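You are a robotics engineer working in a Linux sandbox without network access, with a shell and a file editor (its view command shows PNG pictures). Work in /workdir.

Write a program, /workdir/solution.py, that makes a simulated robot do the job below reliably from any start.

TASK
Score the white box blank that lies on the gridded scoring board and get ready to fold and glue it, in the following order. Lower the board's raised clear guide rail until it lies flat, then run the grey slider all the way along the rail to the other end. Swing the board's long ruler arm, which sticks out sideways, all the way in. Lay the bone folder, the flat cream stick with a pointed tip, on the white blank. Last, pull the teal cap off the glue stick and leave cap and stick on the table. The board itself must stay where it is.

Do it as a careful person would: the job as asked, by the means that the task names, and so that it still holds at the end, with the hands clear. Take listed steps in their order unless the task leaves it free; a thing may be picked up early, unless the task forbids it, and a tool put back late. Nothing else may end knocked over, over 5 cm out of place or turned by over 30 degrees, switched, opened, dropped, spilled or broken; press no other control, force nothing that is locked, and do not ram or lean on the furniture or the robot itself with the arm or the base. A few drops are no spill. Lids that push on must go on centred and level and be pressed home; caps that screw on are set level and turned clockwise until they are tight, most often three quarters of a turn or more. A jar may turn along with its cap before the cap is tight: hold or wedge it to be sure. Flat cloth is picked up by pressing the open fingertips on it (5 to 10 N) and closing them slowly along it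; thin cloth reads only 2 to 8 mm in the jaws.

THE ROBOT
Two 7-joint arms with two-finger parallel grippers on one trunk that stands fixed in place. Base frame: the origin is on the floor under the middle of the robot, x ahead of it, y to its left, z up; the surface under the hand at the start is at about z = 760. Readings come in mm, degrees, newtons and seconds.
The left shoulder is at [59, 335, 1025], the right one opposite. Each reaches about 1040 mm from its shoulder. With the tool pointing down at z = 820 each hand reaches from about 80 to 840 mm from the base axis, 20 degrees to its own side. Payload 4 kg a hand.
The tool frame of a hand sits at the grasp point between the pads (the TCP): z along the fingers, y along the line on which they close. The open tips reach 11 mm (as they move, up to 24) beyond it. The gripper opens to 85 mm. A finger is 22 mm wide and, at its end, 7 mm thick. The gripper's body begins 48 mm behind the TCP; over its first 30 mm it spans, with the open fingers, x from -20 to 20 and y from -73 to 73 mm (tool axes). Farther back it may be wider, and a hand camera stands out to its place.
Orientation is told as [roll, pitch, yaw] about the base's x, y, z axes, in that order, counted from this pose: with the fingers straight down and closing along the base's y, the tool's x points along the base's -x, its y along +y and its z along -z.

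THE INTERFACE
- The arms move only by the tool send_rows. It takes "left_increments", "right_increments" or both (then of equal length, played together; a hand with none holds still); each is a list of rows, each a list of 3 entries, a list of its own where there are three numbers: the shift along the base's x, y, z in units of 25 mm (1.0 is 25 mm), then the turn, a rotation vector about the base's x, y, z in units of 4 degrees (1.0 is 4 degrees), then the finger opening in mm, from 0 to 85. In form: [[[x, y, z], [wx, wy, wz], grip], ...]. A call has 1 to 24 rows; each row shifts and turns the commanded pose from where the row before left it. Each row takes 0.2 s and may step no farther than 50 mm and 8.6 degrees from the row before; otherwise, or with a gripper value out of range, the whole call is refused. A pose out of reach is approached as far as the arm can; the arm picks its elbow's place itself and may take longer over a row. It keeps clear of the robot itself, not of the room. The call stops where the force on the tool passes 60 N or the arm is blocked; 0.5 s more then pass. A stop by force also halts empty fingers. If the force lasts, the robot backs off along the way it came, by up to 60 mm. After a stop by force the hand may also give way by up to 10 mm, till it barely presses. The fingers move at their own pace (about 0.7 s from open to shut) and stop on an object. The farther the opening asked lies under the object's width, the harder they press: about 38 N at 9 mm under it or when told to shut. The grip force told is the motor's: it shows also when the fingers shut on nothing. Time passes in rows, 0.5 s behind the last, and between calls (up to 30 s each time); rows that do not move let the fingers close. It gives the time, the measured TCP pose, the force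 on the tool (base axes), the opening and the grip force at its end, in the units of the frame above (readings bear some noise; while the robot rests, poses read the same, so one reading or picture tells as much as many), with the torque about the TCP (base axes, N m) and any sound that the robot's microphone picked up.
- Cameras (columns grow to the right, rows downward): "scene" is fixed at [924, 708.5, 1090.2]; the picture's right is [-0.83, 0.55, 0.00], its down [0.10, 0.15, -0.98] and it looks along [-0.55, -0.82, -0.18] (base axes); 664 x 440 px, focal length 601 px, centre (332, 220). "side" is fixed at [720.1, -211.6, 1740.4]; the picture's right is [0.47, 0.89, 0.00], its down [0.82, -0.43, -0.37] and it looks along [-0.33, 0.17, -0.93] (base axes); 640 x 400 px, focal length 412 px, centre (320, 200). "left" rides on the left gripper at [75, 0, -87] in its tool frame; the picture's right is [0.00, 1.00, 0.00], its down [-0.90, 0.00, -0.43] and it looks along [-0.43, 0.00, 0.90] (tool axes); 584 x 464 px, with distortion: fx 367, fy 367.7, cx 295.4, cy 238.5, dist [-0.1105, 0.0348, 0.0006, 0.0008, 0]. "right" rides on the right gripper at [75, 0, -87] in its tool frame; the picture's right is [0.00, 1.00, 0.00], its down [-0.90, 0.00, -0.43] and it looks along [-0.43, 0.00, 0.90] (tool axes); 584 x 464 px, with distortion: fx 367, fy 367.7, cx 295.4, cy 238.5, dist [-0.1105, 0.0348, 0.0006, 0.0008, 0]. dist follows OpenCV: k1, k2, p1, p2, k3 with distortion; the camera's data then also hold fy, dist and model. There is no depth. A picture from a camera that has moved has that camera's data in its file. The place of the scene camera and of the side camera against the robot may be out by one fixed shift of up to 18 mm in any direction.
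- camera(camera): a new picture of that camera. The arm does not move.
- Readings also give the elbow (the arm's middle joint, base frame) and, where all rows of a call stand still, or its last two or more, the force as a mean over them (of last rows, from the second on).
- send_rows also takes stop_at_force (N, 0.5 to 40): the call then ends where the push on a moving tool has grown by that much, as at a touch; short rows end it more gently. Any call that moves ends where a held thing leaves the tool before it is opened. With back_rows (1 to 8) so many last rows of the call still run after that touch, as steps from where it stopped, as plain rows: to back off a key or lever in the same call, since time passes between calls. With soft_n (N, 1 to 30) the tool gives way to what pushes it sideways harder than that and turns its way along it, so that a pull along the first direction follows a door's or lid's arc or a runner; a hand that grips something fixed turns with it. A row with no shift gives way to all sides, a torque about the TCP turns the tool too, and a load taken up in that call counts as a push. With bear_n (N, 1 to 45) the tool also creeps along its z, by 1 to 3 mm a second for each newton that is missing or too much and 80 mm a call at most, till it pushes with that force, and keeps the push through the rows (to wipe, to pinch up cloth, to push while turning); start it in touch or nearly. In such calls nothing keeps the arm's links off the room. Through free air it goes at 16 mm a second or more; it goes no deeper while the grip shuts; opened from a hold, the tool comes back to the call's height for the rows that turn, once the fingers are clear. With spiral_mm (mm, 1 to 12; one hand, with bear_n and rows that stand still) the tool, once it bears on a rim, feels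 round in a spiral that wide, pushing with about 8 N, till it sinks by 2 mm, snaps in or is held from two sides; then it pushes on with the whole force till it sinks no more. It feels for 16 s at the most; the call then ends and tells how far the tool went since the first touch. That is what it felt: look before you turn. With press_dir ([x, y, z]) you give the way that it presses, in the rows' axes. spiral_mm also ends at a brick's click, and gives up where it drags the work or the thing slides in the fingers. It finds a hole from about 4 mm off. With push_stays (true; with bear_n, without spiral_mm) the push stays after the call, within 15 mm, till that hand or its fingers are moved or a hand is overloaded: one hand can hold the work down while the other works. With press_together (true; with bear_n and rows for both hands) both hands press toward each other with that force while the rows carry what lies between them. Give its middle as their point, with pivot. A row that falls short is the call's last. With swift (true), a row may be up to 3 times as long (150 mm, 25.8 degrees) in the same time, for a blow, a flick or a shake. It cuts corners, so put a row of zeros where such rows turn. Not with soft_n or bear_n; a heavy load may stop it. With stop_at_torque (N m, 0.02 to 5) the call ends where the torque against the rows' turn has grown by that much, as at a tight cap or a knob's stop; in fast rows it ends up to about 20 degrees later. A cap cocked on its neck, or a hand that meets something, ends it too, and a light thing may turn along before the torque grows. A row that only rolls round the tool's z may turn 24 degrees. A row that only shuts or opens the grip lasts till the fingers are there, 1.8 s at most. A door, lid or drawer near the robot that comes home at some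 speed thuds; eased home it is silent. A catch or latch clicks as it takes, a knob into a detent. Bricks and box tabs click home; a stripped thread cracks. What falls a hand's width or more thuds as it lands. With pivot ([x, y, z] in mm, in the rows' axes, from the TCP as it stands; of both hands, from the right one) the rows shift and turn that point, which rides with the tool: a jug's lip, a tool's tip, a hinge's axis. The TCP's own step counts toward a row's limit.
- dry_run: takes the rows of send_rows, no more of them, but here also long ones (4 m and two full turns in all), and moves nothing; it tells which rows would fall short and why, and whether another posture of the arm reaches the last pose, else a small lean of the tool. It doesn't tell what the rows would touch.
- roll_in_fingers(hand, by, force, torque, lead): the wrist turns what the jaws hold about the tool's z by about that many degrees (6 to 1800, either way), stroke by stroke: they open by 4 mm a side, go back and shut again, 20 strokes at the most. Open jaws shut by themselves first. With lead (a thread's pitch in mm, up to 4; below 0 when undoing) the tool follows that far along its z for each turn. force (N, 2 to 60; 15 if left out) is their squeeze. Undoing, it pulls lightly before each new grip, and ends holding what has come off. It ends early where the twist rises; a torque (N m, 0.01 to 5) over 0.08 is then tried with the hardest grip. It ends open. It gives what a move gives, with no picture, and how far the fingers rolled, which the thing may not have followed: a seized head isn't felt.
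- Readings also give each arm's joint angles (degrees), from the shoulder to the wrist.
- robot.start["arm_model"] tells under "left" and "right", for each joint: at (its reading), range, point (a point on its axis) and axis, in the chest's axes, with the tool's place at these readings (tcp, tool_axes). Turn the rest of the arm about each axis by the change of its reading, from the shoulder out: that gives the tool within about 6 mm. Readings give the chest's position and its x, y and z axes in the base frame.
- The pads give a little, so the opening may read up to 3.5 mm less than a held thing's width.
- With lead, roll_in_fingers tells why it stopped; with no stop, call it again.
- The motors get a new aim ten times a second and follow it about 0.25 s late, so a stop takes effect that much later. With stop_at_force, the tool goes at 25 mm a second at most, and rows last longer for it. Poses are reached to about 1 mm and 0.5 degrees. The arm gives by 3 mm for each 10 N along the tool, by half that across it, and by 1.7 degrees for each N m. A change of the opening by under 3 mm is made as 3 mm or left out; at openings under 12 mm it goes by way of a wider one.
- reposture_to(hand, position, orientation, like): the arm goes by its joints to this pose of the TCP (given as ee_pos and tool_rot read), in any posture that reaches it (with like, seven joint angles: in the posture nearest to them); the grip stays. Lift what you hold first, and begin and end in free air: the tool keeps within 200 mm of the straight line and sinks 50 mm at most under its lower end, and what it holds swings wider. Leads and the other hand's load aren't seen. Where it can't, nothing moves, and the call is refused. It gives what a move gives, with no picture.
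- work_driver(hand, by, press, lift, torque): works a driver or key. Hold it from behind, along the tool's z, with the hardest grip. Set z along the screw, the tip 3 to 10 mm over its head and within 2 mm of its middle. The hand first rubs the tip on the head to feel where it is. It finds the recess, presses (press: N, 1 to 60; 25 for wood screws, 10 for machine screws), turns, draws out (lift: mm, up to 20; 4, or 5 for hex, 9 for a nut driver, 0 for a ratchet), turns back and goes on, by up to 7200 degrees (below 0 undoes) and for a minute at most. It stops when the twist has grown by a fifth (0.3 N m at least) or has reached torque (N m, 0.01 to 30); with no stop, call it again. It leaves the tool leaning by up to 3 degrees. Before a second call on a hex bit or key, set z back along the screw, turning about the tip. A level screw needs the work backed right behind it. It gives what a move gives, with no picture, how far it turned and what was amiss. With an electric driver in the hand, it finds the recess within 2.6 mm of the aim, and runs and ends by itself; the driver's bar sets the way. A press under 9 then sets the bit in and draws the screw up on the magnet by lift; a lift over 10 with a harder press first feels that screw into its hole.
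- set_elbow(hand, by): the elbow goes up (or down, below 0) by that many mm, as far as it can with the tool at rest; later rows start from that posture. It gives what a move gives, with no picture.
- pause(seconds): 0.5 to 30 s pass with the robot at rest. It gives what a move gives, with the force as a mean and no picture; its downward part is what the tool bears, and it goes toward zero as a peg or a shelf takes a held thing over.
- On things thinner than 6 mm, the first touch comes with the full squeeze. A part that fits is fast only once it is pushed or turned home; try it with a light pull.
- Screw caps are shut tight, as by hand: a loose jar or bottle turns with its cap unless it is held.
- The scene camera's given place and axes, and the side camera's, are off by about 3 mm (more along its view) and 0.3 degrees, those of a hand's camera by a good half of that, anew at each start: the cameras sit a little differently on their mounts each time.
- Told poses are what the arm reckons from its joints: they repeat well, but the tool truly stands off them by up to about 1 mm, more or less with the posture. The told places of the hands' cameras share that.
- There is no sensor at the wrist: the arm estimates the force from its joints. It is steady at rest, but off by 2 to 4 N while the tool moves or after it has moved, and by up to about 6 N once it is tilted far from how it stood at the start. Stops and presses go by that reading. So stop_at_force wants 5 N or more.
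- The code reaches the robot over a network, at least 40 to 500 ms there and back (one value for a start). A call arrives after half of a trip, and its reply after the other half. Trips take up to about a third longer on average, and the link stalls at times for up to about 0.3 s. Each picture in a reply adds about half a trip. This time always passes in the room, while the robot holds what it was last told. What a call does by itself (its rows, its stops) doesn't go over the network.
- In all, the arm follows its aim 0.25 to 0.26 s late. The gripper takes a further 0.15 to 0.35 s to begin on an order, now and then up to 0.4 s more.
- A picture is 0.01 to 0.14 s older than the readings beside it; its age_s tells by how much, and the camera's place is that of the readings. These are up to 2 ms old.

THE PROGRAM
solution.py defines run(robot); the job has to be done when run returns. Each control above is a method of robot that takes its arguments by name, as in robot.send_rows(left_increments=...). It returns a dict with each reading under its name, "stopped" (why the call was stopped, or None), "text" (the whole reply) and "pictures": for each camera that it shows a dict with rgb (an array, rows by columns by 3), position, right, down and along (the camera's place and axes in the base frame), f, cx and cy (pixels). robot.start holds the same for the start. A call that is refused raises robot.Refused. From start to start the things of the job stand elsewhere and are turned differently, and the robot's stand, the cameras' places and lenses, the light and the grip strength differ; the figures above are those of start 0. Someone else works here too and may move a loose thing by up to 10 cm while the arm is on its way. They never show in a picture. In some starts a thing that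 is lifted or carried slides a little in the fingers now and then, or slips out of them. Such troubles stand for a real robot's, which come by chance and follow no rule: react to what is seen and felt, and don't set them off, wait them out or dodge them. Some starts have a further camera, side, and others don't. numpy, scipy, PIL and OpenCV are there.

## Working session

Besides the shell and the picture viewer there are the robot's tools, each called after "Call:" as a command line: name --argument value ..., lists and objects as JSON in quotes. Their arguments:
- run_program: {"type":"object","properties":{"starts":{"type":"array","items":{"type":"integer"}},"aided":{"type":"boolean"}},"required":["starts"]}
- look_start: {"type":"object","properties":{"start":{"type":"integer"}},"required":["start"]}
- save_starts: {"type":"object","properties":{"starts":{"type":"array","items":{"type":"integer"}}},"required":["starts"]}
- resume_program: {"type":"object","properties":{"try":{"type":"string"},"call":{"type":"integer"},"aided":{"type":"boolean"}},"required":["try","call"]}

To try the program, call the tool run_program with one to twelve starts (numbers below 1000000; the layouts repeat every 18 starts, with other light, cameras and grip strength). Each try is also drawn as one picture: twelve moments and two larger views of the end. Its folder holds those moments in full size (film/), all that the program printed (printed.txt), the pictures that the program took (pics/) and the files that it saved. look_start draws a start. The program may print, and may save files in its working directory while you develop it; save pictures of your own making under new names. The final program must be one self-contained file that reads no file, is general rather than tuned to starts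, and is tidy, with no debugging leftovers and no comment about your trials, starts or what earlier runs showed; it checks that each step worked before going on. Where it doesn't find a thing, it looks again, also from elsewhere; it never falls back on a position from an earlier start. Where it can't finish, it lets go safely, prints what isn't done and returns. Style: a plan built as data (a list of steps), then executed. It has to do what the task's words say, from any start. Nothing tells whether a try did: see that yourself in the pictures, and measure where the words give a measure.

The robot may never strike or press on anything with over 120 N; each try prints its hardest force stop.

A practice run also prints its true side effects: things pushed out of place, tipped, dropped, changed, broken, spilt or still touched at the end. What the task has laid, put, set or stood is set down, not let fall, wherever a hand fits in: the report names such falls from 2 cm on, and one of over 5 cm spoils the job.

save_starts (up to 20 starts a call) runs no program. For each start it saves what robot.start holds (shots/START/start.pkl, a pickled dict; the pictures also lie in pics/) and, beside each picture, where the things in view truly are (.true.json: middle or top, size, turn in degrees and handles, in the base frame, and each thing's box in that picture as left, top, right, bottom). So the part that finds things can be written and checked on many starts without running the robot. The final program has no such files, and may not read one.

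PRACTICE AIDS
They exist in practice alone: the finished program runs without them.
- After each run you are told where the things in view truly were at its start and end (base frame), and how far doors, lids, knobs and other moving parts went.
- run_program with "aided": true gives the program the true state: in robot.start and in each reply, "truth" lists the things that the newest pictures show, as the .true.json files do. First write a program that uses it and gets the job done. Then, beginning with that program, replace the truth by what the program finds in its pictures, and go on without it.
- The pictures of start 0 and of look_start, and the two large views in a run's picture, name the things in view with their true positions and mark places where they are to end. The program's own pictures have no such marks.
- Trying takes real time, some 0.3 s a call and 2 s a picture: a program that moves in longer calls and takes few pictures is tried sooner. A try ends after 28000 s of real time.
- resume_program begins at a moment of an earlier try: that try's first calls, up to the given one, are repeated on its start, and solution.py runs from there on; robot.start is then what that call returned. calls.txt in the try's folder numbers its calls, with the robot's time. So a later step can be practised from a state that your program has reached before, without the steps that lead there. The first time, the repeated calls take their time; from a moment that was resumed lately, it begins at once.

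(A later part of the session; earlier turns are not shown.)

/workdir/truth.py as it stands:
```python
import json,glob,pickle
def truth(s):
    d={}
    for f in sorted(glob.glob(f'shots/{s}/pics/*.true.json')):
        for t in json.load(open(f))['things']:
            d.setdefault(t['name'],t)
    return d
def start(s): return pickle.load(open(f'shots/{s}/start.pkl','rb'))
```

View /workdir/v/right0.png

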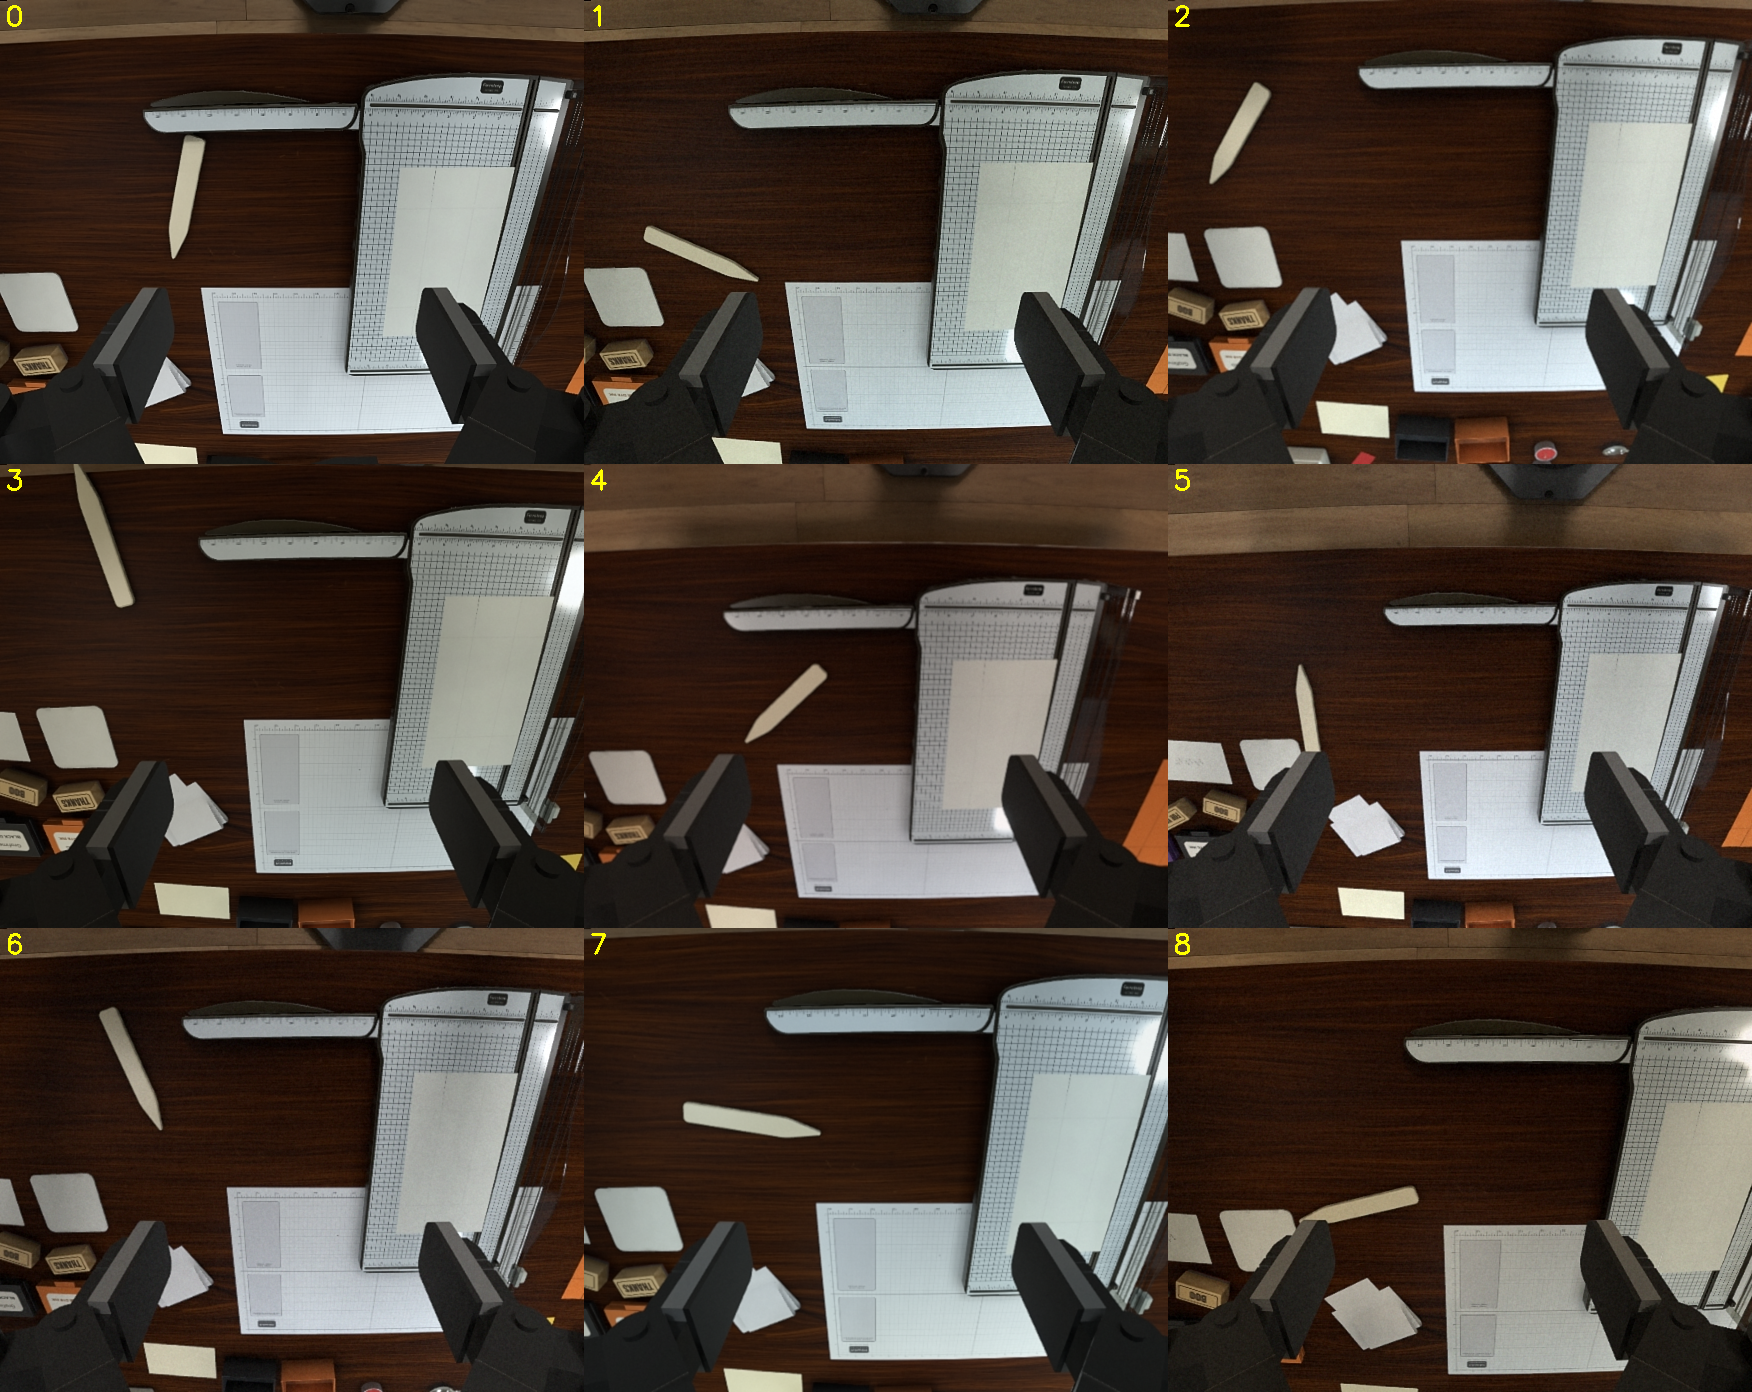

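View /workdir/v/left0.png

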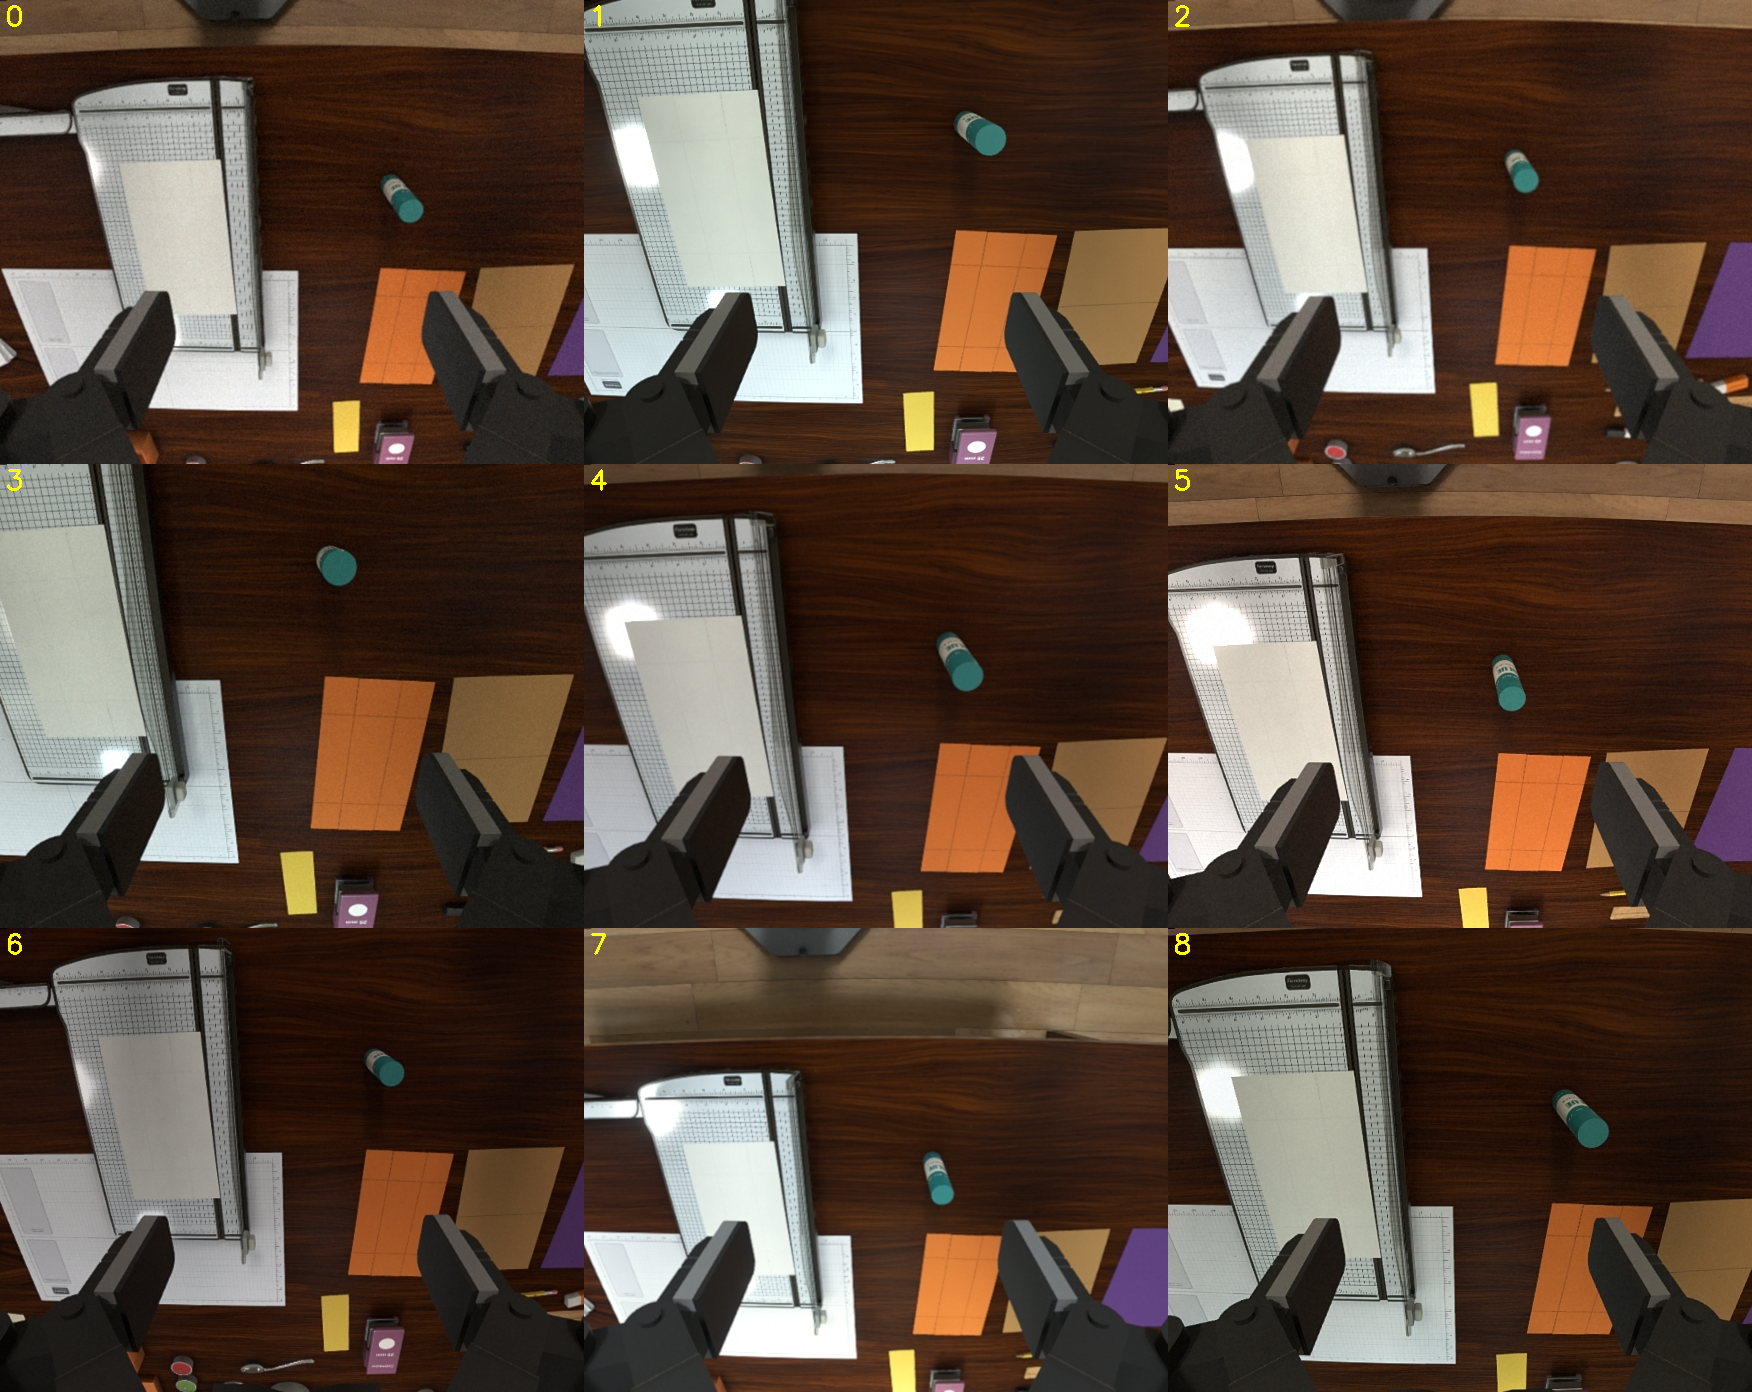

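View /workdir/v/scene0.png

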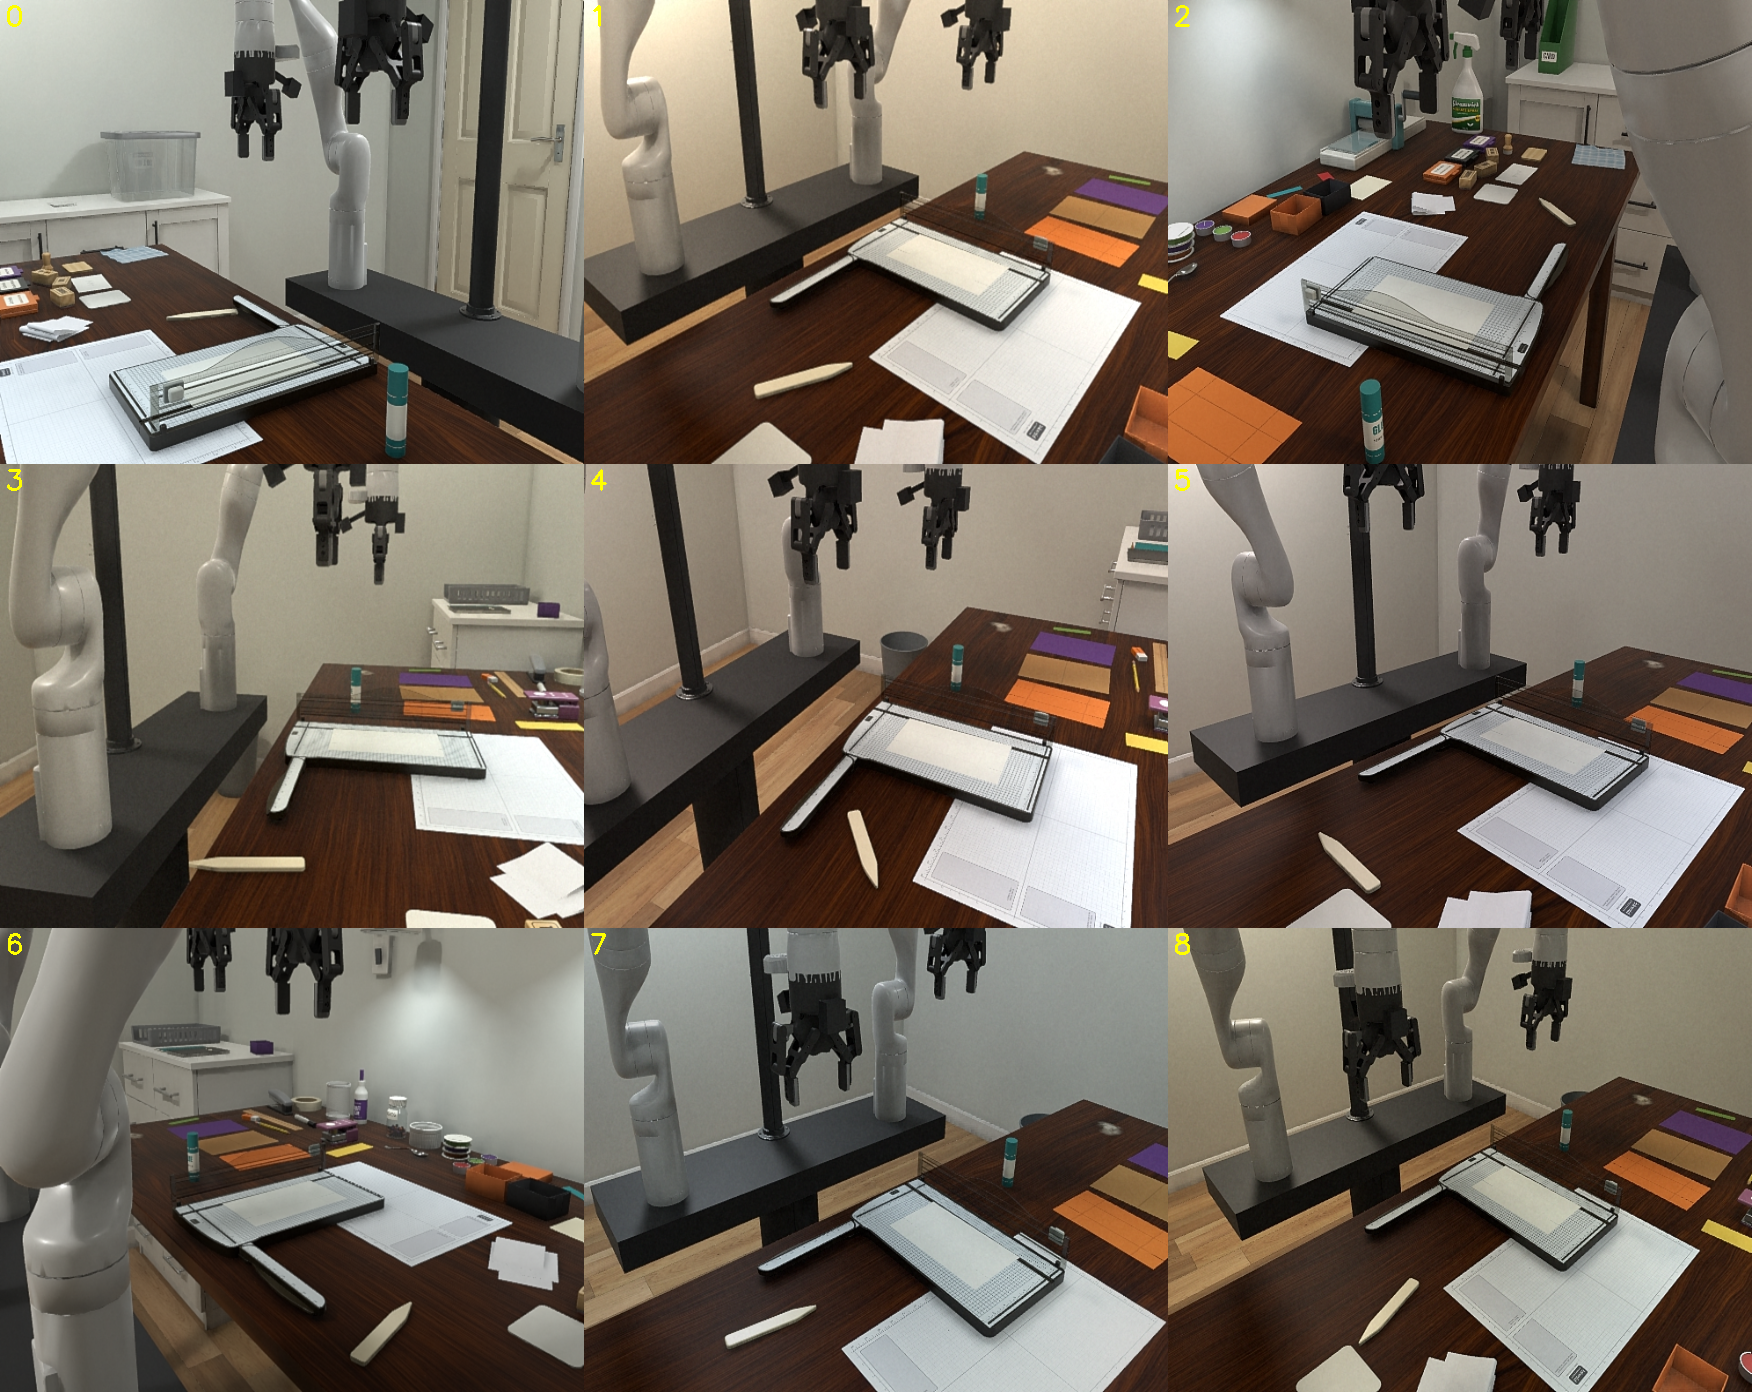

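```bash
cd /workdir; mkdir -p dev; cat > dev/lib.py <<'E'
import numpy as np, cv2
from scipy.spatial.transform import Rotation as Rot
R0=np.diag([-1.,1.,-1.])
def ori(r=0,p=0,y=0): return Rot.from_euler('xyz',[r,p,y],degrees=True).as_matrix()@R0
def rpy(R): return Rot.from_matrix(R@R0.T).as_euler('xyz',degrees=True)
class Bot:
    def __init__(s,robot):
        s.r=robot; s.last=robot.start
        s.grip={h:min(85.,s.last[h+'_opening']) for h in('left','right')}
    def pos(s,h): return np.array(s.last[h+'_ee_pos'],float)
    def R(s,h): return ori(*s.last[h+'_tool_rot'])
    def F(s,h): return np.array(s.last[h+'_wrist_force'],float)
    def rows(s,h,way,step,turn):
        p,R=s.pos(h),s.R(h); out=[]
        for q,Q,g in way:
            q=p if q is None else np.array(q,float); Q=R if Q is None else Q
            if g is not None: s.grip[h]=g
            w=Rot.from_matrix(Q@R.T).as_rotvec(degrees=True); d=q-p
            n=max(1,int(np.ceil(max(np.linalg.norm(d)/step,np.linalg.norm(w)/turn))))
            out+=[[list(d/n/25),list(w/n/4),float(s.grip[h])]]*n
            p,R=q,Q
        return out
    def path(s,h,way,step=40,turn=8,still=0,tag='',**kw):
        rows=s.rows(h,way,step,turn)+[[[0,0,0],[0,0,0],float(s.grip[h])]]*still
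        for i in range(0,len(rows),24):
            s.last=s.r.send_rows(**{h+'_increments':rows[i:i+24]},**kw)
            if s.last['stopped']: break
        s.show(h,tag)
        return s.last
    def move(s,h,p=None,R=None,g=None,**kw): return s.path(h,[(p,R,g)],**kw)
    def show(s,h,tag=''):
        L=s.last
        print(tag,h,'t',L.get('time_s'),L[h+'_ee_pos'],L[h+'_tool_rot'],'F',L[h+'_wrist_force'],'T',L[h+'_ft_torque'],'op',L[h+'_opening'],L[h+'_finger_force'],'stop',L['stopped'],L.get('sound',''))
    def pic(s,c,name=None):
        r=s.r.camera(camera=c); p=r['pictures'][c]
        if name:
            import pickle; pickle.dump(p,open(name+'.pkl','wb'))
        return p
E
cat > dev/e1.py <<'E'
def run(robot):
    b=Bot(robot)
    r=b.move('left',[560,116,950],ori(0,0,0))
    print(r['text']); print(list(r), list(r['pictures']))
    b.pic('left','a1')
    b.move('left',[700,116,900],ori(0,0,0)); b.pic('left','a2')
    b.move('left',[700,200,880],ori(0,0,-90)); b.pic('left','a3')
    b.move('left',[570,200,880],ori(0,0,-90)); b.pic('left','a4')
    b.move('left',[420,170,880],ori(0,0,-90)); b.pic('left','a5')
    b.move('left',[420,170,950],ori(0,0,0))
    b.move('left',[430,280,900],ori(0,0,0)); b.pic('left','a6')
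    b.move('left',[430,350,1000],ori(0,0,0))
    b.move('right',[400,-200,860],ori(0,0,0)); b.pic('right','b1')
    b.move('right',[400,-130,830],ori(0,0,0)); b.pic('right','b2')
    b.move('right',[520,-220,830],ori(0,0,90)); b.pic('right','b3')
    b.move('right',[500,-220,800],ori(30,0,0)@R0.T@ori(0,0,90)); b.pic('right','b4')
    b.move('right',[400,-330,800],ori(30,0,0)@R0.T@ori(0,0,90)); b.pic('right','b5')
    b.move('right',[400,-200,900],ori(0,0,90))
    b.move('right',[560,20,860],ori(0,0,90)); b.pic('right','b6')
    b.move('right',[690,40,840],ori(0,0,90)); b.pic('right','b7')
E
cat dev/lib.py dev/e1.py > solution.py
```

```text
(no output)
```

Call:
run_program --starts '[0]' --aided true

```text
start 0: the program ran to its end; ended at 38 s after 29 calls; force stops 0; side effects: none; picture: runs/002_start0/film.png
truly, at the start (base frame, mm): clear guide rail middle [552.0, 115.0, 813.0], turned to 91.0 degrees (shut 0.0, open 92.0); scoring slider middle [708.0, 120.0, 823.0], slid to 0.0 (shut 0.0, open 305.0); swing-out ruler middle [404.0, -195.0, 773.0], turned to 0.0 degrees (shut 88.0, open 0.0); bone folder middle [494.0, -271.0, 763.0], turned -17.0 degrees; white box blank middle [560.0, 20.0, 779.0], its own corners [[451.0, 78.0, 779.0], [453.0, -43.0, 779.0], [669.0, -38.0, 779.0], [667.0, 82.0, 779.0]], 100% lying open; glue stick middle [485.0, 280.0, 801.0], turned -90.0 degrees; glue stick cap middle [485.0, 280.0, 839.0], turned -90.0 degrees; scoring board middle [550.0, 0.0, 774.0], turned -90.0 degrees; scoring button middle [708.0, 127.0, 822.0], slid to -0.0 (shut 0.0, open 2.0); grid sheet middle [748.0, -49.0, 760.0], its own corners [[608.0, 167.0, 760.0], [608.0, -265.0, 760.0], [888.0, -265.0, 760.0], [888.0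, 167.0, 760.0]], 100% lying open
truly, at the end (base frame, mm): clear guide rail middle [552.0, 115.0, 813.0], turned to 91.0 degrees (shut 0.0, open 92.0); scoring slider middle [708.0, 120.0, 823.0], slid to 0.0 (shut 0.0, open 305.0); swing-out ruler middle [404.0, -195.0, 773.0], turned to 0.0 degrees (shut 88.0, open 0.0); bone folder middle [494.0, -271.0, 763.0], turned -17.0 degrees; white box blank middle [560.0, 20.0, 779.0], its own corners [[451.0, 78.0, 779.0], [453.0, -43.0, 779.0], [669.0, -38.0, 779.0], [667.0, 82.0, 779.0]], 100% lying open; glue stick middle [485.0, 280.0, 801.0], turned -90.0 degrees; glue stick cap middle [485.0, 280.0, 839.0], turned -90.0 degrees; scoring board middle [550.0, 0.0, 774.0], turned -90.0 degrees; grid sheet middle [748.0, -49.0, 760.0], its own corners [[608.0, 167.0, 760.0], [608.0, -265.0, 760.0], [888.0, -265.0, 760.0], [888.0, 167.0, 760.0]], 100% lying open; scoring button middle [708.0, 127.0, 822.0], slid to -0.0 (shut 0.0, open 2.0); orange box blank middle [715.0, 335.0, 760.0], its own corners [[610.0, 401.0, 761.0], [604.0, 280.0, 761.0], [820.0, 269.0, 761.0], [826.0, 389.0, 761.0]], 100% lying open; scored card base middle [710.0, 495.0, 760.0], its own corners [[600.0, 561.0, 761.0], [605.0, 421.0, 761.0], [820.0, 429.0, 761.0], [816.0, 568.0, 761.0]], 100% lying open; folded paper slip middle [767.0, -351.0, 769.0], its own corners [[724.0, -332.0, 762.0], [759.0, -398.0, 762.0], [761.0, -397.0, 763.0], [726.0, -331.0, 763.0]], 52% lying open; paper offcut middle [755.0, -371.0, 760.0], its own corners [[691.0, -366.0, 760.0], [729.0, -430.0, 760.0], [819.0, -376.0, 760.0], [781.0, -312.0, 760.0]], 100% lying open; folded scrap paper middle [763.0, -362.0, 763.0], its own corners [[704.0, -339.0, 760.0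], [756.0, -425.0, 760.0], [756.0, -424.0, 761.0], [705.0, -339.0, 761.0]], 51% lying open; pulpboard coaster middle [635.0, -490.0, 761.0], turned -88.0 degrees
truly, parts that move: clear guide rail turns from 0 (shut) to 92 (open) degrees: 91 at the start, 91 to 91 on the way, 91 at the end; scoring slider slides from 0 (shut) to 305 (open) mm: 0 at the start, 0 to 0 on the way, 0 at the end; swing-out ruler turns from 88 (shut) to 0 (open) degrees: 0 at the start, 0 to 0 on the way, 0 at the end; scoring button slides from 0 (shut) to 2 (open) mm: -0 at the start, -0 to -0 on the way, -0 at the end; punch lever turns from 0 (shut) to 8 (open) degrees: -0 at the start, -0 to -0 on the way, -0 at the end
finger_force: 0.1
right_joint angles: [-4.4, 20.2, -42.5, 87.1, 13.8, 78.1, 140.8]
right_elbow: [201.0, -347.9, 1421.0]
left joints allow a turn about the tool's z of: [50.0, -360.0]
chest position: [-0.0, -0.2, 1024.7]
chest axes: [[1.0, 0.0, 0.0], [0.0, 1.0, 0.0], [0.0, 0.0, 1.0]]
['stopped', 'text', 'time_s', 'left_ee_pos', 'left_tool_rot', 'left_wrist_force', 'left_ft_torque', 'left_opening', 'left_finger_force', 'left_joint angles', 'left_elbow', 'right_ee_pos', 'right_tool_rot', 'right_wrist_force', 'right_ft_torque', 'right_opening', 'right_finger_force', 'right_joint angles', 'right_elbow', "left joints allow a turn about the tool's z of", 'chest position', 'chest axes', 'truth', 'pictures'] []
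 left t 4.2 [699.8, 115.4, 899.7] [-0.1, 0.2, 0.0] F [-1.9, 1.1, 1.4] T [-0.12, -0.2, 0.12] op 85.3 0.0 stop None 
 left t 7.6 [699.4, 150.6, 891.9] [-0.1, -0.3, -36.4] F [-2.0, 0.6, -0.4] T [-0.03, -0.29, 0.01] op 85.3 0.1 stop None 
 left t 9.2 [695.9, 153.1, 891.0] [0.0, -0.3, -37.4] F [-0.4, -0.3, -0.8] T [0.1, -0.12, 0.06] op 85.3 0.0 stop None 
 left t 12.8 [420.4, 169.4, 879.7] [-0.1, -0.2, -89.9] F [-1.8, -0.5, -1.8] T [0.07, -0.21, 0.04] op 85.3 0.1 stop None 
 left t 17.3 [419.8, 169.5, 950.8] [0.2, 0.2, -0.3] F [-1.0, 0.0, -2.2] T [-0.08, -0.14, 0.15] op 85.3 0.1 stop None 
 left t 18.9 [429.1, 280.4, 899.6] [-0.3, 0.0, 0.1] F [-1.5, 1.7, -0.5] T [-0.14, -0.08, 0.15] op 85.3 0.1 stop None 
 left t 21.1 [430.8, 350.4, 1000.1] [-0.2, -0.1, 0.1] F [-1.3, -0.4, -1.0] T [0.05, -0.15, 0.15] op 85.3 0.1 stop None 
 right t 23.0 [400.1, -200.1, 859.9] [0.0, 0.1, 0.0] F [-0.3, -1.2, 1.2] T [0.16, -0.16, 0.0] op 85.3 0.0 stop None 
 right t 24.9 [399.6, -129.4, 829.8] [-0.1, 0.1, 0.0] F [-0.1, 0.2, -0.6] T [0.0, -0.19, -0.03] op 85.3 0.0 stop None 
 right t 29.3 [500.4, -205.8, 830.4] [0.0, -0.3, 75.3] F [-0.8, 0.8, -0.1] T [-0.19, -0.22, -0.06] op 85.3 0.1 stop None 
 right t 30.8 [499.9, -206.6, 830.8] [0.4, -0.3, 75.3] F [-0.7, 0.7, 0.6] T [-0.12, -0.23, -0.09] op 85.3 0.0 stop None 
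 right t 32.4 [496.8, -210.8, 829.5] [0.2, -0.8, 75.3] F [0.3, -0.1, -0.2] T [0.02, -0.06, -0.17] op 85.3 0.0 stop None 
 right t 34.5 [399.8, -200.1, 900.2] [-0.1, -0.3, 89.9] F [0.4, -0.1, -0.9] T [0.04, 0.03, -0.13] op 85.3 0.0 stop None 
 right t 36.0 [451.0, -127.4, 886.4] [0.3, -0.1, 89.9] F [0.2, -0.3, 0.1] T [0.0, -0.1, 0.02] op 85.3 0.0 stop None 
 right t 37.5 [452.9, -125.2, 886.8] [0.1, -0.2, 89.8] F [-0.4, 1.2, 0.4] T [-0.15, -0.22, 0.03] op 85.3 0.0 stop None
```

```bash
cd /workdir/runs/002_start0; ls -R | head -80; head -40 printed.txt; cat calls.txt | cut -c1-250
```

```text
.:
a1.pkl
a2.pkl
a3.pkl
a4.pkl
a5.pkl
a6.pkl
b1.pkl
b2.pkl
b3.pkl
b4.pkl
b5.pkl
b6.pkl
b7.pkl
calls.txt
film
film.png
pics
printed.txt
solution.py

./film:
00_0s.png
01_8s.png
02_8s.png
03_13s.png
04_19s.png
05_19s.png
06_25s.png
07_25s.png
08_31s.png
09_36s.png
10_36s.png
11_38s.png

./pics:
000_left.json
000_left.png
000_right.json
000_right.png
000_scene.json
000_scene.png
000_side.json
000_side.png
002_left.json
002_left.png
004_left.json
004_left.png
007_left.json
007_left.png
009_left.json
009_left.png
012_left.json
012_left.png
016_left.json
016_left.png
019_right.json
019_right.png
022_right.json
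022_right.png
024_right.json
024_right.png
027_right.json
027_right.png
029_right.json
029_right.png
033_right.json
033_right.png
035_right.json
035_right.png
 left t 1.9 [560.9, 116.2, 950.2] [0.0, 0.1, 0.0] F [-0.9, 0.2, -1.6] T [-0.07, -0.1, 0.07] op 85.3 0.0 stop None 
time_s: 1.9
left_ee_pos: [560.9, 116.2, 950.2]
left_tool_rot: [0.0, 0.1, 0.0]
left_wrist_force: [-0.9, 0.2, -1.6]
left_ft_torque: [-0.07, -0.1, 0.07]
left_opening: 85.3
left_finger_force: 0.0
left_joint angles: [2.8, 42.1, -39.7, 72.1, 26.3, 74.9, 138.2]
left_elbow: [339.0, 322.9, 1340.0]
right_ee_pos: [434.9, -148.5, 1048.0]
right_tool_rot: [0.0, 0.0, 0.0]
right_wrist_force: [0.6, -0.5, -0.2]
right_ft_torque: [0.07, 0.07, -0.01]
right_opening: 85.3
right_finger_force: 0.1
right_joint angles: [-4.4, 20.2, -42.5, 87.1, 13.8, 78.1, 140.8]
right_elbow: [201.0, -347.9, 1421.0]
left joints allow a turn about the tool's z of: [50.0, -360.0]
chest position: [-0.0, -0.2, 1024.7]
chest axes: [[1.0, 0.0, 0.0], [0.0, 1.0, 0.0], [0.0, 0.0, 1.0]]
['stopped', 'text', 'time_s', 'left_ee_pos', 'left_tool_rot', 'left_wrist_force', 'left_ft_torque', 'left_opening', 'left_finger_force', 'left_joint angles', 'left_elbow', 'right_ee_pos', 'right_tool_rot', 'right_wrist_force', 'right_ft_torque', 'right_opening', 'right_finger_force', 'right_joint angles', 'right_elbow', "left joints allow a turn about the tool's z of", 'chest position', 'chest axes', 'truth', 'pictures'] []
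 left t 4.2 [699.8, 115.4, 899.7] [-0.1, 0.2, 0.0] F [-1.9, 1.1, 1.4] T [-0.12, -0.2, 0.12] op 85.3 0.0 stop None 
 left t 7.6 [699.4, 150.6, 891.9] [-0.1, -0.3, -36.4] F [-2.0, 0.6, -0.4] T [-0.03, -0.29, 0.01] op 85.3 0.1 stop None 
 left t 9.2 [695.9, 153.1, 891.0] [0.0, -0.3, -37.4] F [-0.4, -0.3, -0.8] T [0.1, -0.12, 0.06] op 85.3 0.0 stop None 
 left t 12.8 [420.4, 169.4, 879.7] [-0.1, -0.2, -89.9] F [-1.8, -0.5, -1.8] T [0.07, -0.21, 0.04] op 85.3 0.1 stop None 
 left t 17.3 [419.8, 169.5, 950.8] [0.2, 0.2, -0.3] F [-1.0, 0.0, -2.2] T [-0.08, -0.14, 0.15] op 85.3 0.1 stop None 
 left t 18.9 [429.1, 280.4, 899.6] [-0.3, 0.0, 0.1] F [-1.5, 1.7, -0.5] T [-0.14, -0.08, 0.15] op 85.3 0.1 stop None 
 left t 21.1 [430.8, 350.4, 1000.1] [-0.2, -0.1, 0.1] F [-1.3, -0.4, -1.0] T [0.05, -0.15, 0.15] op 85.3 0.1 stop None 
 right t 23.0 [400.1, -200.1, 859.9] [0.0, 0.1, 0.0] F [-0.3, -1.2, 1.2] T [0.16, -0.16, 0.0] op 85.3 0.0 stop None 
 right t 24.9 [399.6, -129.4, 829.8] [-0.1, 0.1, 0.0] F [-0.1, 0.2, -0.6] T [0.0, -0.19, -0.03] op 85.3 0.0 stop None 
 right t 29.3 [500.4, -205.8, 830.4] [0.0, -0.3, 75.3] F [-0.8, 0.8, -0.1] T [-0.19, -0.22, -0.06] op 85.3 0.1 stop None 
 right t 30.8 [499.9, -206.6, 830.8] [0.4, -0.3, 75.3] F [-0.7, 0.7, 0.6] T [-0.12, -0.23, -0.09] op 85.3 0.0 stop None 
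 right t 32.4 [496.8, -210.8, 829.5] [0.2, -0.8, 75.3] F [0.3, -0.1, -0.2] T [0.02, -0.06, -0.17] op 85.3 0.0 stop None 
 right t 34.5 [399.8, -200.1, 900.2] [-0.1, -0.3, 89.9] F [0.4, -0.1, -0.9] T [0.04, 0.03, -0.13] op 85.3 0.0 stop None 
 right t 36.0 [451.0, -127.4, 886.4] [0.3, -0.1, 89.9] F [0.2, -0.3, 0.1] T [0.0, -0.1, 0.02] op 85.3 0.0 stop None 
 right t 37.5 [452.9, -125.2, 886.8] [0.1, -0.2, 89.8] F [-0.4, 1.2, 0.4] T [-0.15, -0.22, 0.03] op 85.3 0.0 stop None 
1 1.9 s send_rows
2 2.3 s camera
3 4.2 s send_rows
4 4.6 s camera
5 7.6 s send_rows
6 8.0 s camera
7 9.2 s send_rows
8 9.6 s camera
9 12.8 s send_rows
10 13.1 s camera
11 17.3 s send_rows
12 18.9 s send_rows
13 19.3 s camera
14 21.1 s send_rows
15 23.0 s send_rows
16 23.3 s camera
17 24.9 s send_rows
18 25.2 s camera
19 29.3 s send_rows
20 29.6 s camera
21 30.8 s send_rows
22 31.2 s camera
23 32.4 s send_rows
24 32.7 s camera
25 34.5 s send_rows
26 36.0 s send_rows
27 36.3 s camera
28 37.5 s send_rows
29 37.9 s camera
```

```bash
cd /workdir; cat > mont.py <<'E'
import sys,cv2,numpy as np
out=sys.argv[1]; cols=int(sys.argv[2]); sc=float(sys.argv[3]); fs=sys.argv[4:]
ims=[]
for f in fs:
    im=cv2.imread(f); 
    if ims: im=cv2.resize(im,ims[0].shape[1::-1],interpolation=cv2.INTER_CUBIC)
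    else: im=cv2.resize(im,None,fx=sc,fy=sc,interpolation=cv2.INTER_CUBIC)
    cv2.putText(im,'/'.join(f.split('/')[-3::2])[:-4],(5,18),0,0.55,(0,255,255),1,cv2.LINE_AA); ims.append(im)
while len(ims)%cols: ims.append(np.zeros_like(ims[0]))
cv2.imwrite(out,np.vstack([np.hstack(ims[i:i+cols]) for i in range(0,len(ims),cols)]))
E
P=runs/002_start0/pics; python3 mont.py v/m.png 3 1 $P/002_left.png $P/004_left.png $P/007_left.png $P/012_left.png $P/016_left.png $P/019_right.png $P/022_right.png $P/024_right.png $P/033_right.png
```

```text
(no output)
```

View /workdir/v/m.png

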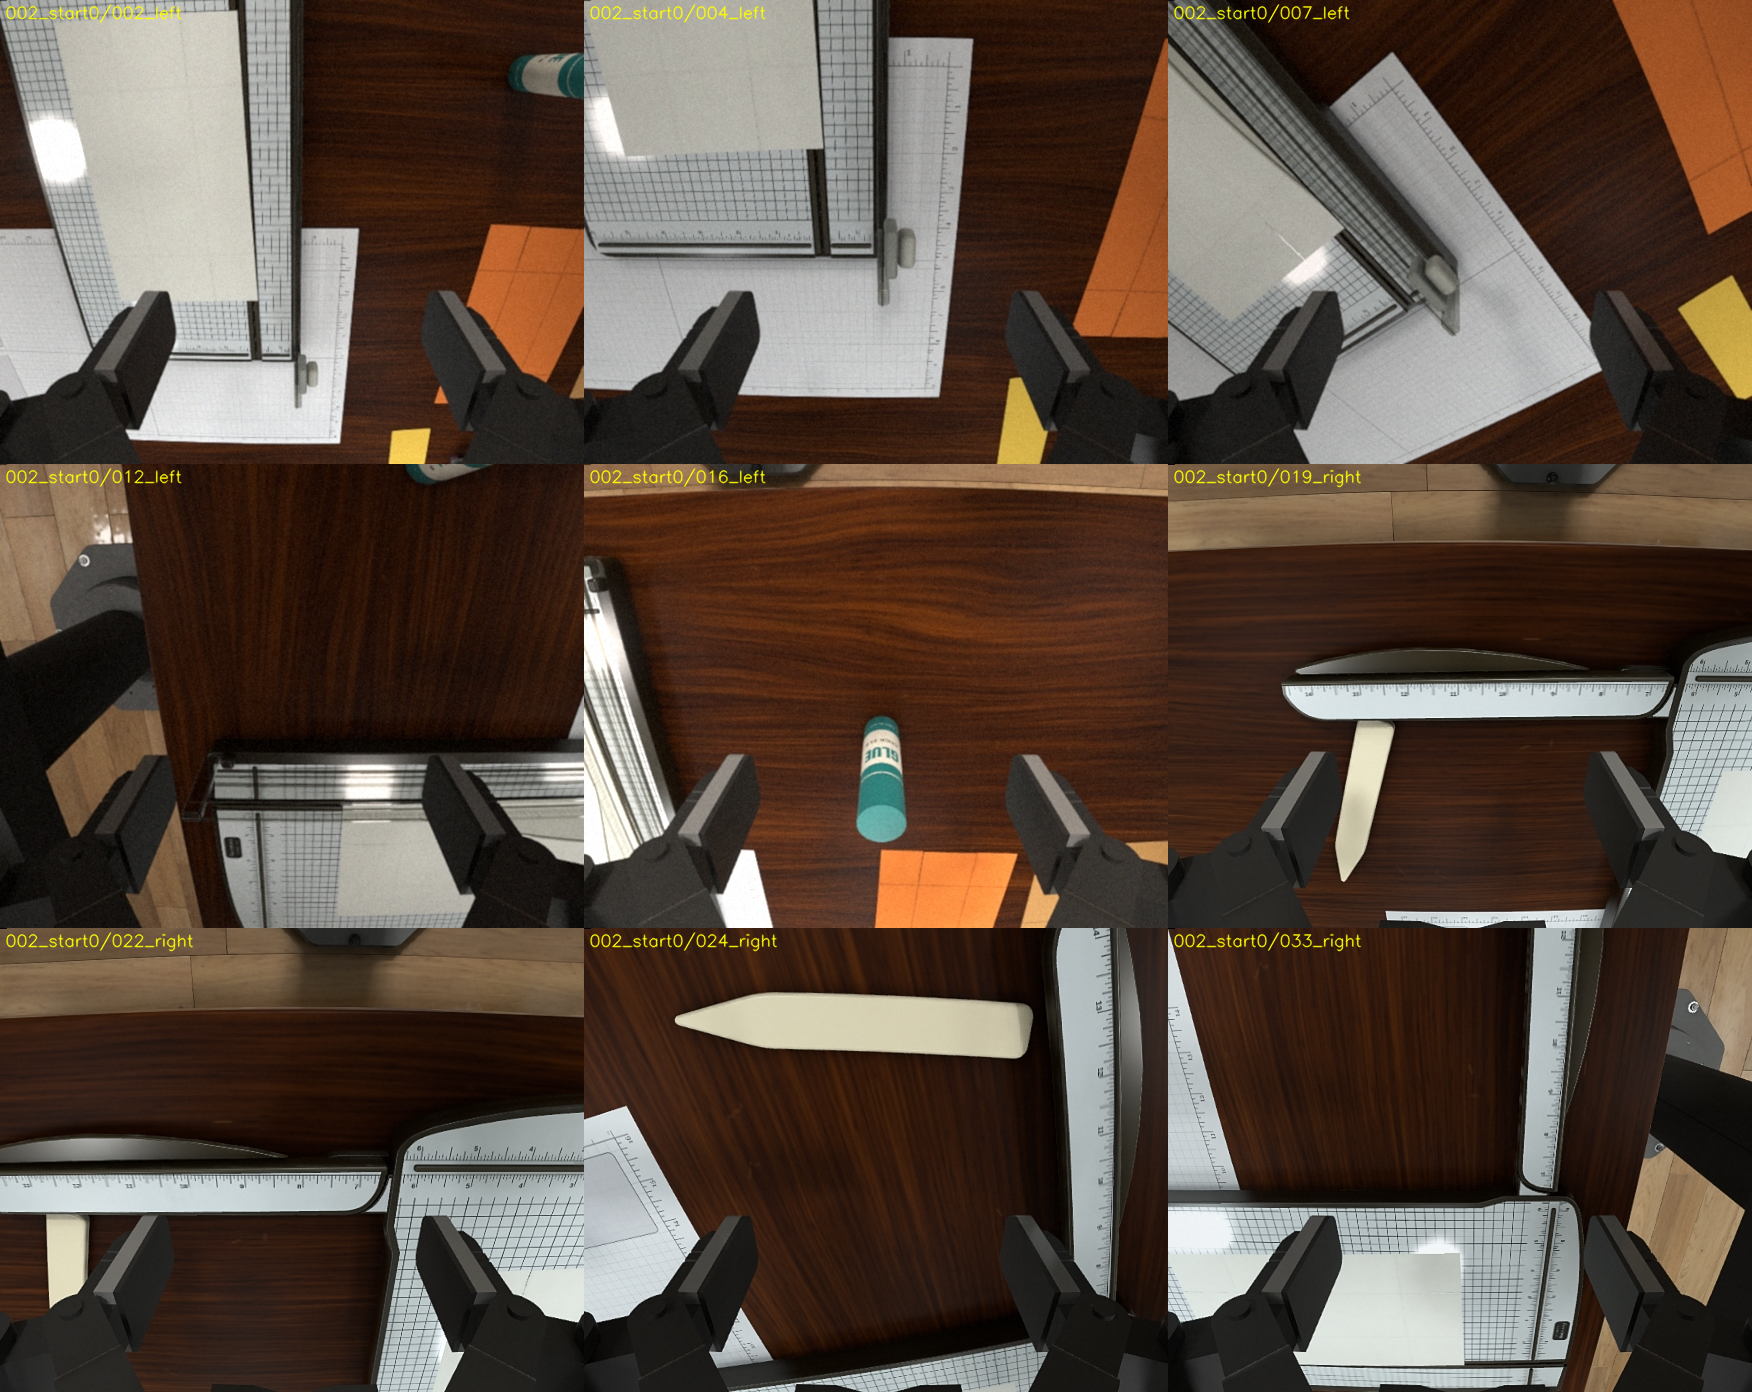

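```bash
cd /workdir; cat > geo.py <<'E'
import numpy as np, cv2, json, pickle
def load(f):
    if f.endswith('.pkl'): return pickle.load(open(f,'rb'))
    p=json.load(open(f[:-4]+'.json')); p={k:(np.array(v) if isinstance(v,list) else v) for k,v in p.items()}
    p['rgb']=cv2.imread(f)[...,::-1].copy(); return p
def project(p,X):
    d=np.asarray(X,float)-p['position']; z=d@p['along']; x=d@p['right']/z; y=d@p['down']/z
    if 'dist' in p:
        k1,k2,p1,p2,k3=p['dist']; r=x*x+y*y; s=1+r*(k1+r*(k2+r*k3))
        x,y=x*s+2*p1*x*y+p2*(r+2*x*x), y*s+p1*(r+2*y*y)+2*p2*x*y
    u=np.stack([p['cx']+p['f']*x,p['cy']+p.get('fy',p['f'])*y],-1)
    return np.where((z>1)[...,None],u,-1e4)
def ray(p,uv):
    uv=np.asarray(uv,float).reshape(-1,1,2)
    K=np.array([[p['f'],0,p['cx']],[0,p.get('fy',p['f']),p['cy']],[0,0,1]])
    n=cv2.undistortPoints(uv,K,np.array(p.get('dist',np.zeros(5)),float)).reshape(-1,2)
    return n[:,:1]*p['right']+n[:,1:]*p['down']+p['along']
def hit(p,uv,ax,val):
    d=ray(p,uv); t=(val-p['position'][ax])/d[:,ax]; return p['position']+d*t[:,None]
def ortho(p,o,a,b,ar,br,res,grid=10,lab=True):
    A=np.arange(ar[0],ar[1],res); B=np.arange(br[0],br[1],res)
    X=np.array(o,float)+A[None,:,None]*np.array(a,float)+B[:,None,None]*np.array(b,float)
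    u=project(p,X).astype(np.float32); im=cv2.remap(p['rgb'],u[...,0],u[...,1],cv2.INTER_CUBIC)[...,::-1].copy()
    if lab:
        im=(255*(im/255.)**0.7).astype(np.uint8)
        ov=im.copy()
        for v in np.arange(np.ceil(ar[0]/grid)*grid,ar[1],grid):
            x=int(round((v-ar[0])/res)); cv2.line(ov,(x,0),(x,im.shape[0]),(0,255,255),1); cv2.putText(im,'%d'%v,(x+1,10),0,0.35,(0,0,255),1); cv2.putText(ov,'%d'%v,(x+1,10),0,0.35,(0,0,255),1)
        for v in np.arange(np.ceil(br[0]/grid)*grid,br[1],grid):
            y=int(round((v-br[0])/res)); cv2.line(ov,(0,y),(im.shape[1],y),(0,255,255),1); cv2.putText(im,'%d'%v,(1,y-1),0,0.35,(0,0,255),1); cv2.putText(ov,'%d'%v,(1,y-1),0,0.35,(0,0,255),1)
        im=cv2.addWeighted(im,0.75,ov,0.25,0)
    return im
def top(p,z,xr,yr,res,**k): return ortho(p,[0,0,z],[0,1,0],[1,0,0],yr,xr,res,**k)
E
python3 -c "
from geo import *
from truth import *
a=top(load('runs/002_start0/b1.pkl'),778,(350,460),(-330,-70),0.2,grid=10)
p=start(2)['pictures']['scene']
b=ortho(p,[0,117,0],[-1,0,0],[0,0,-1],(-700,-310),(-860,-755),0.3)
c=top(start(3)['pictures']['right'],779,(290,480),(-330,140),0.3615,grid=20)
cv2.imwrite('v/m.png',np.vstack([a,b[:,:1300],c[:,:1300]]))
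"
```

```text
(no output)
```

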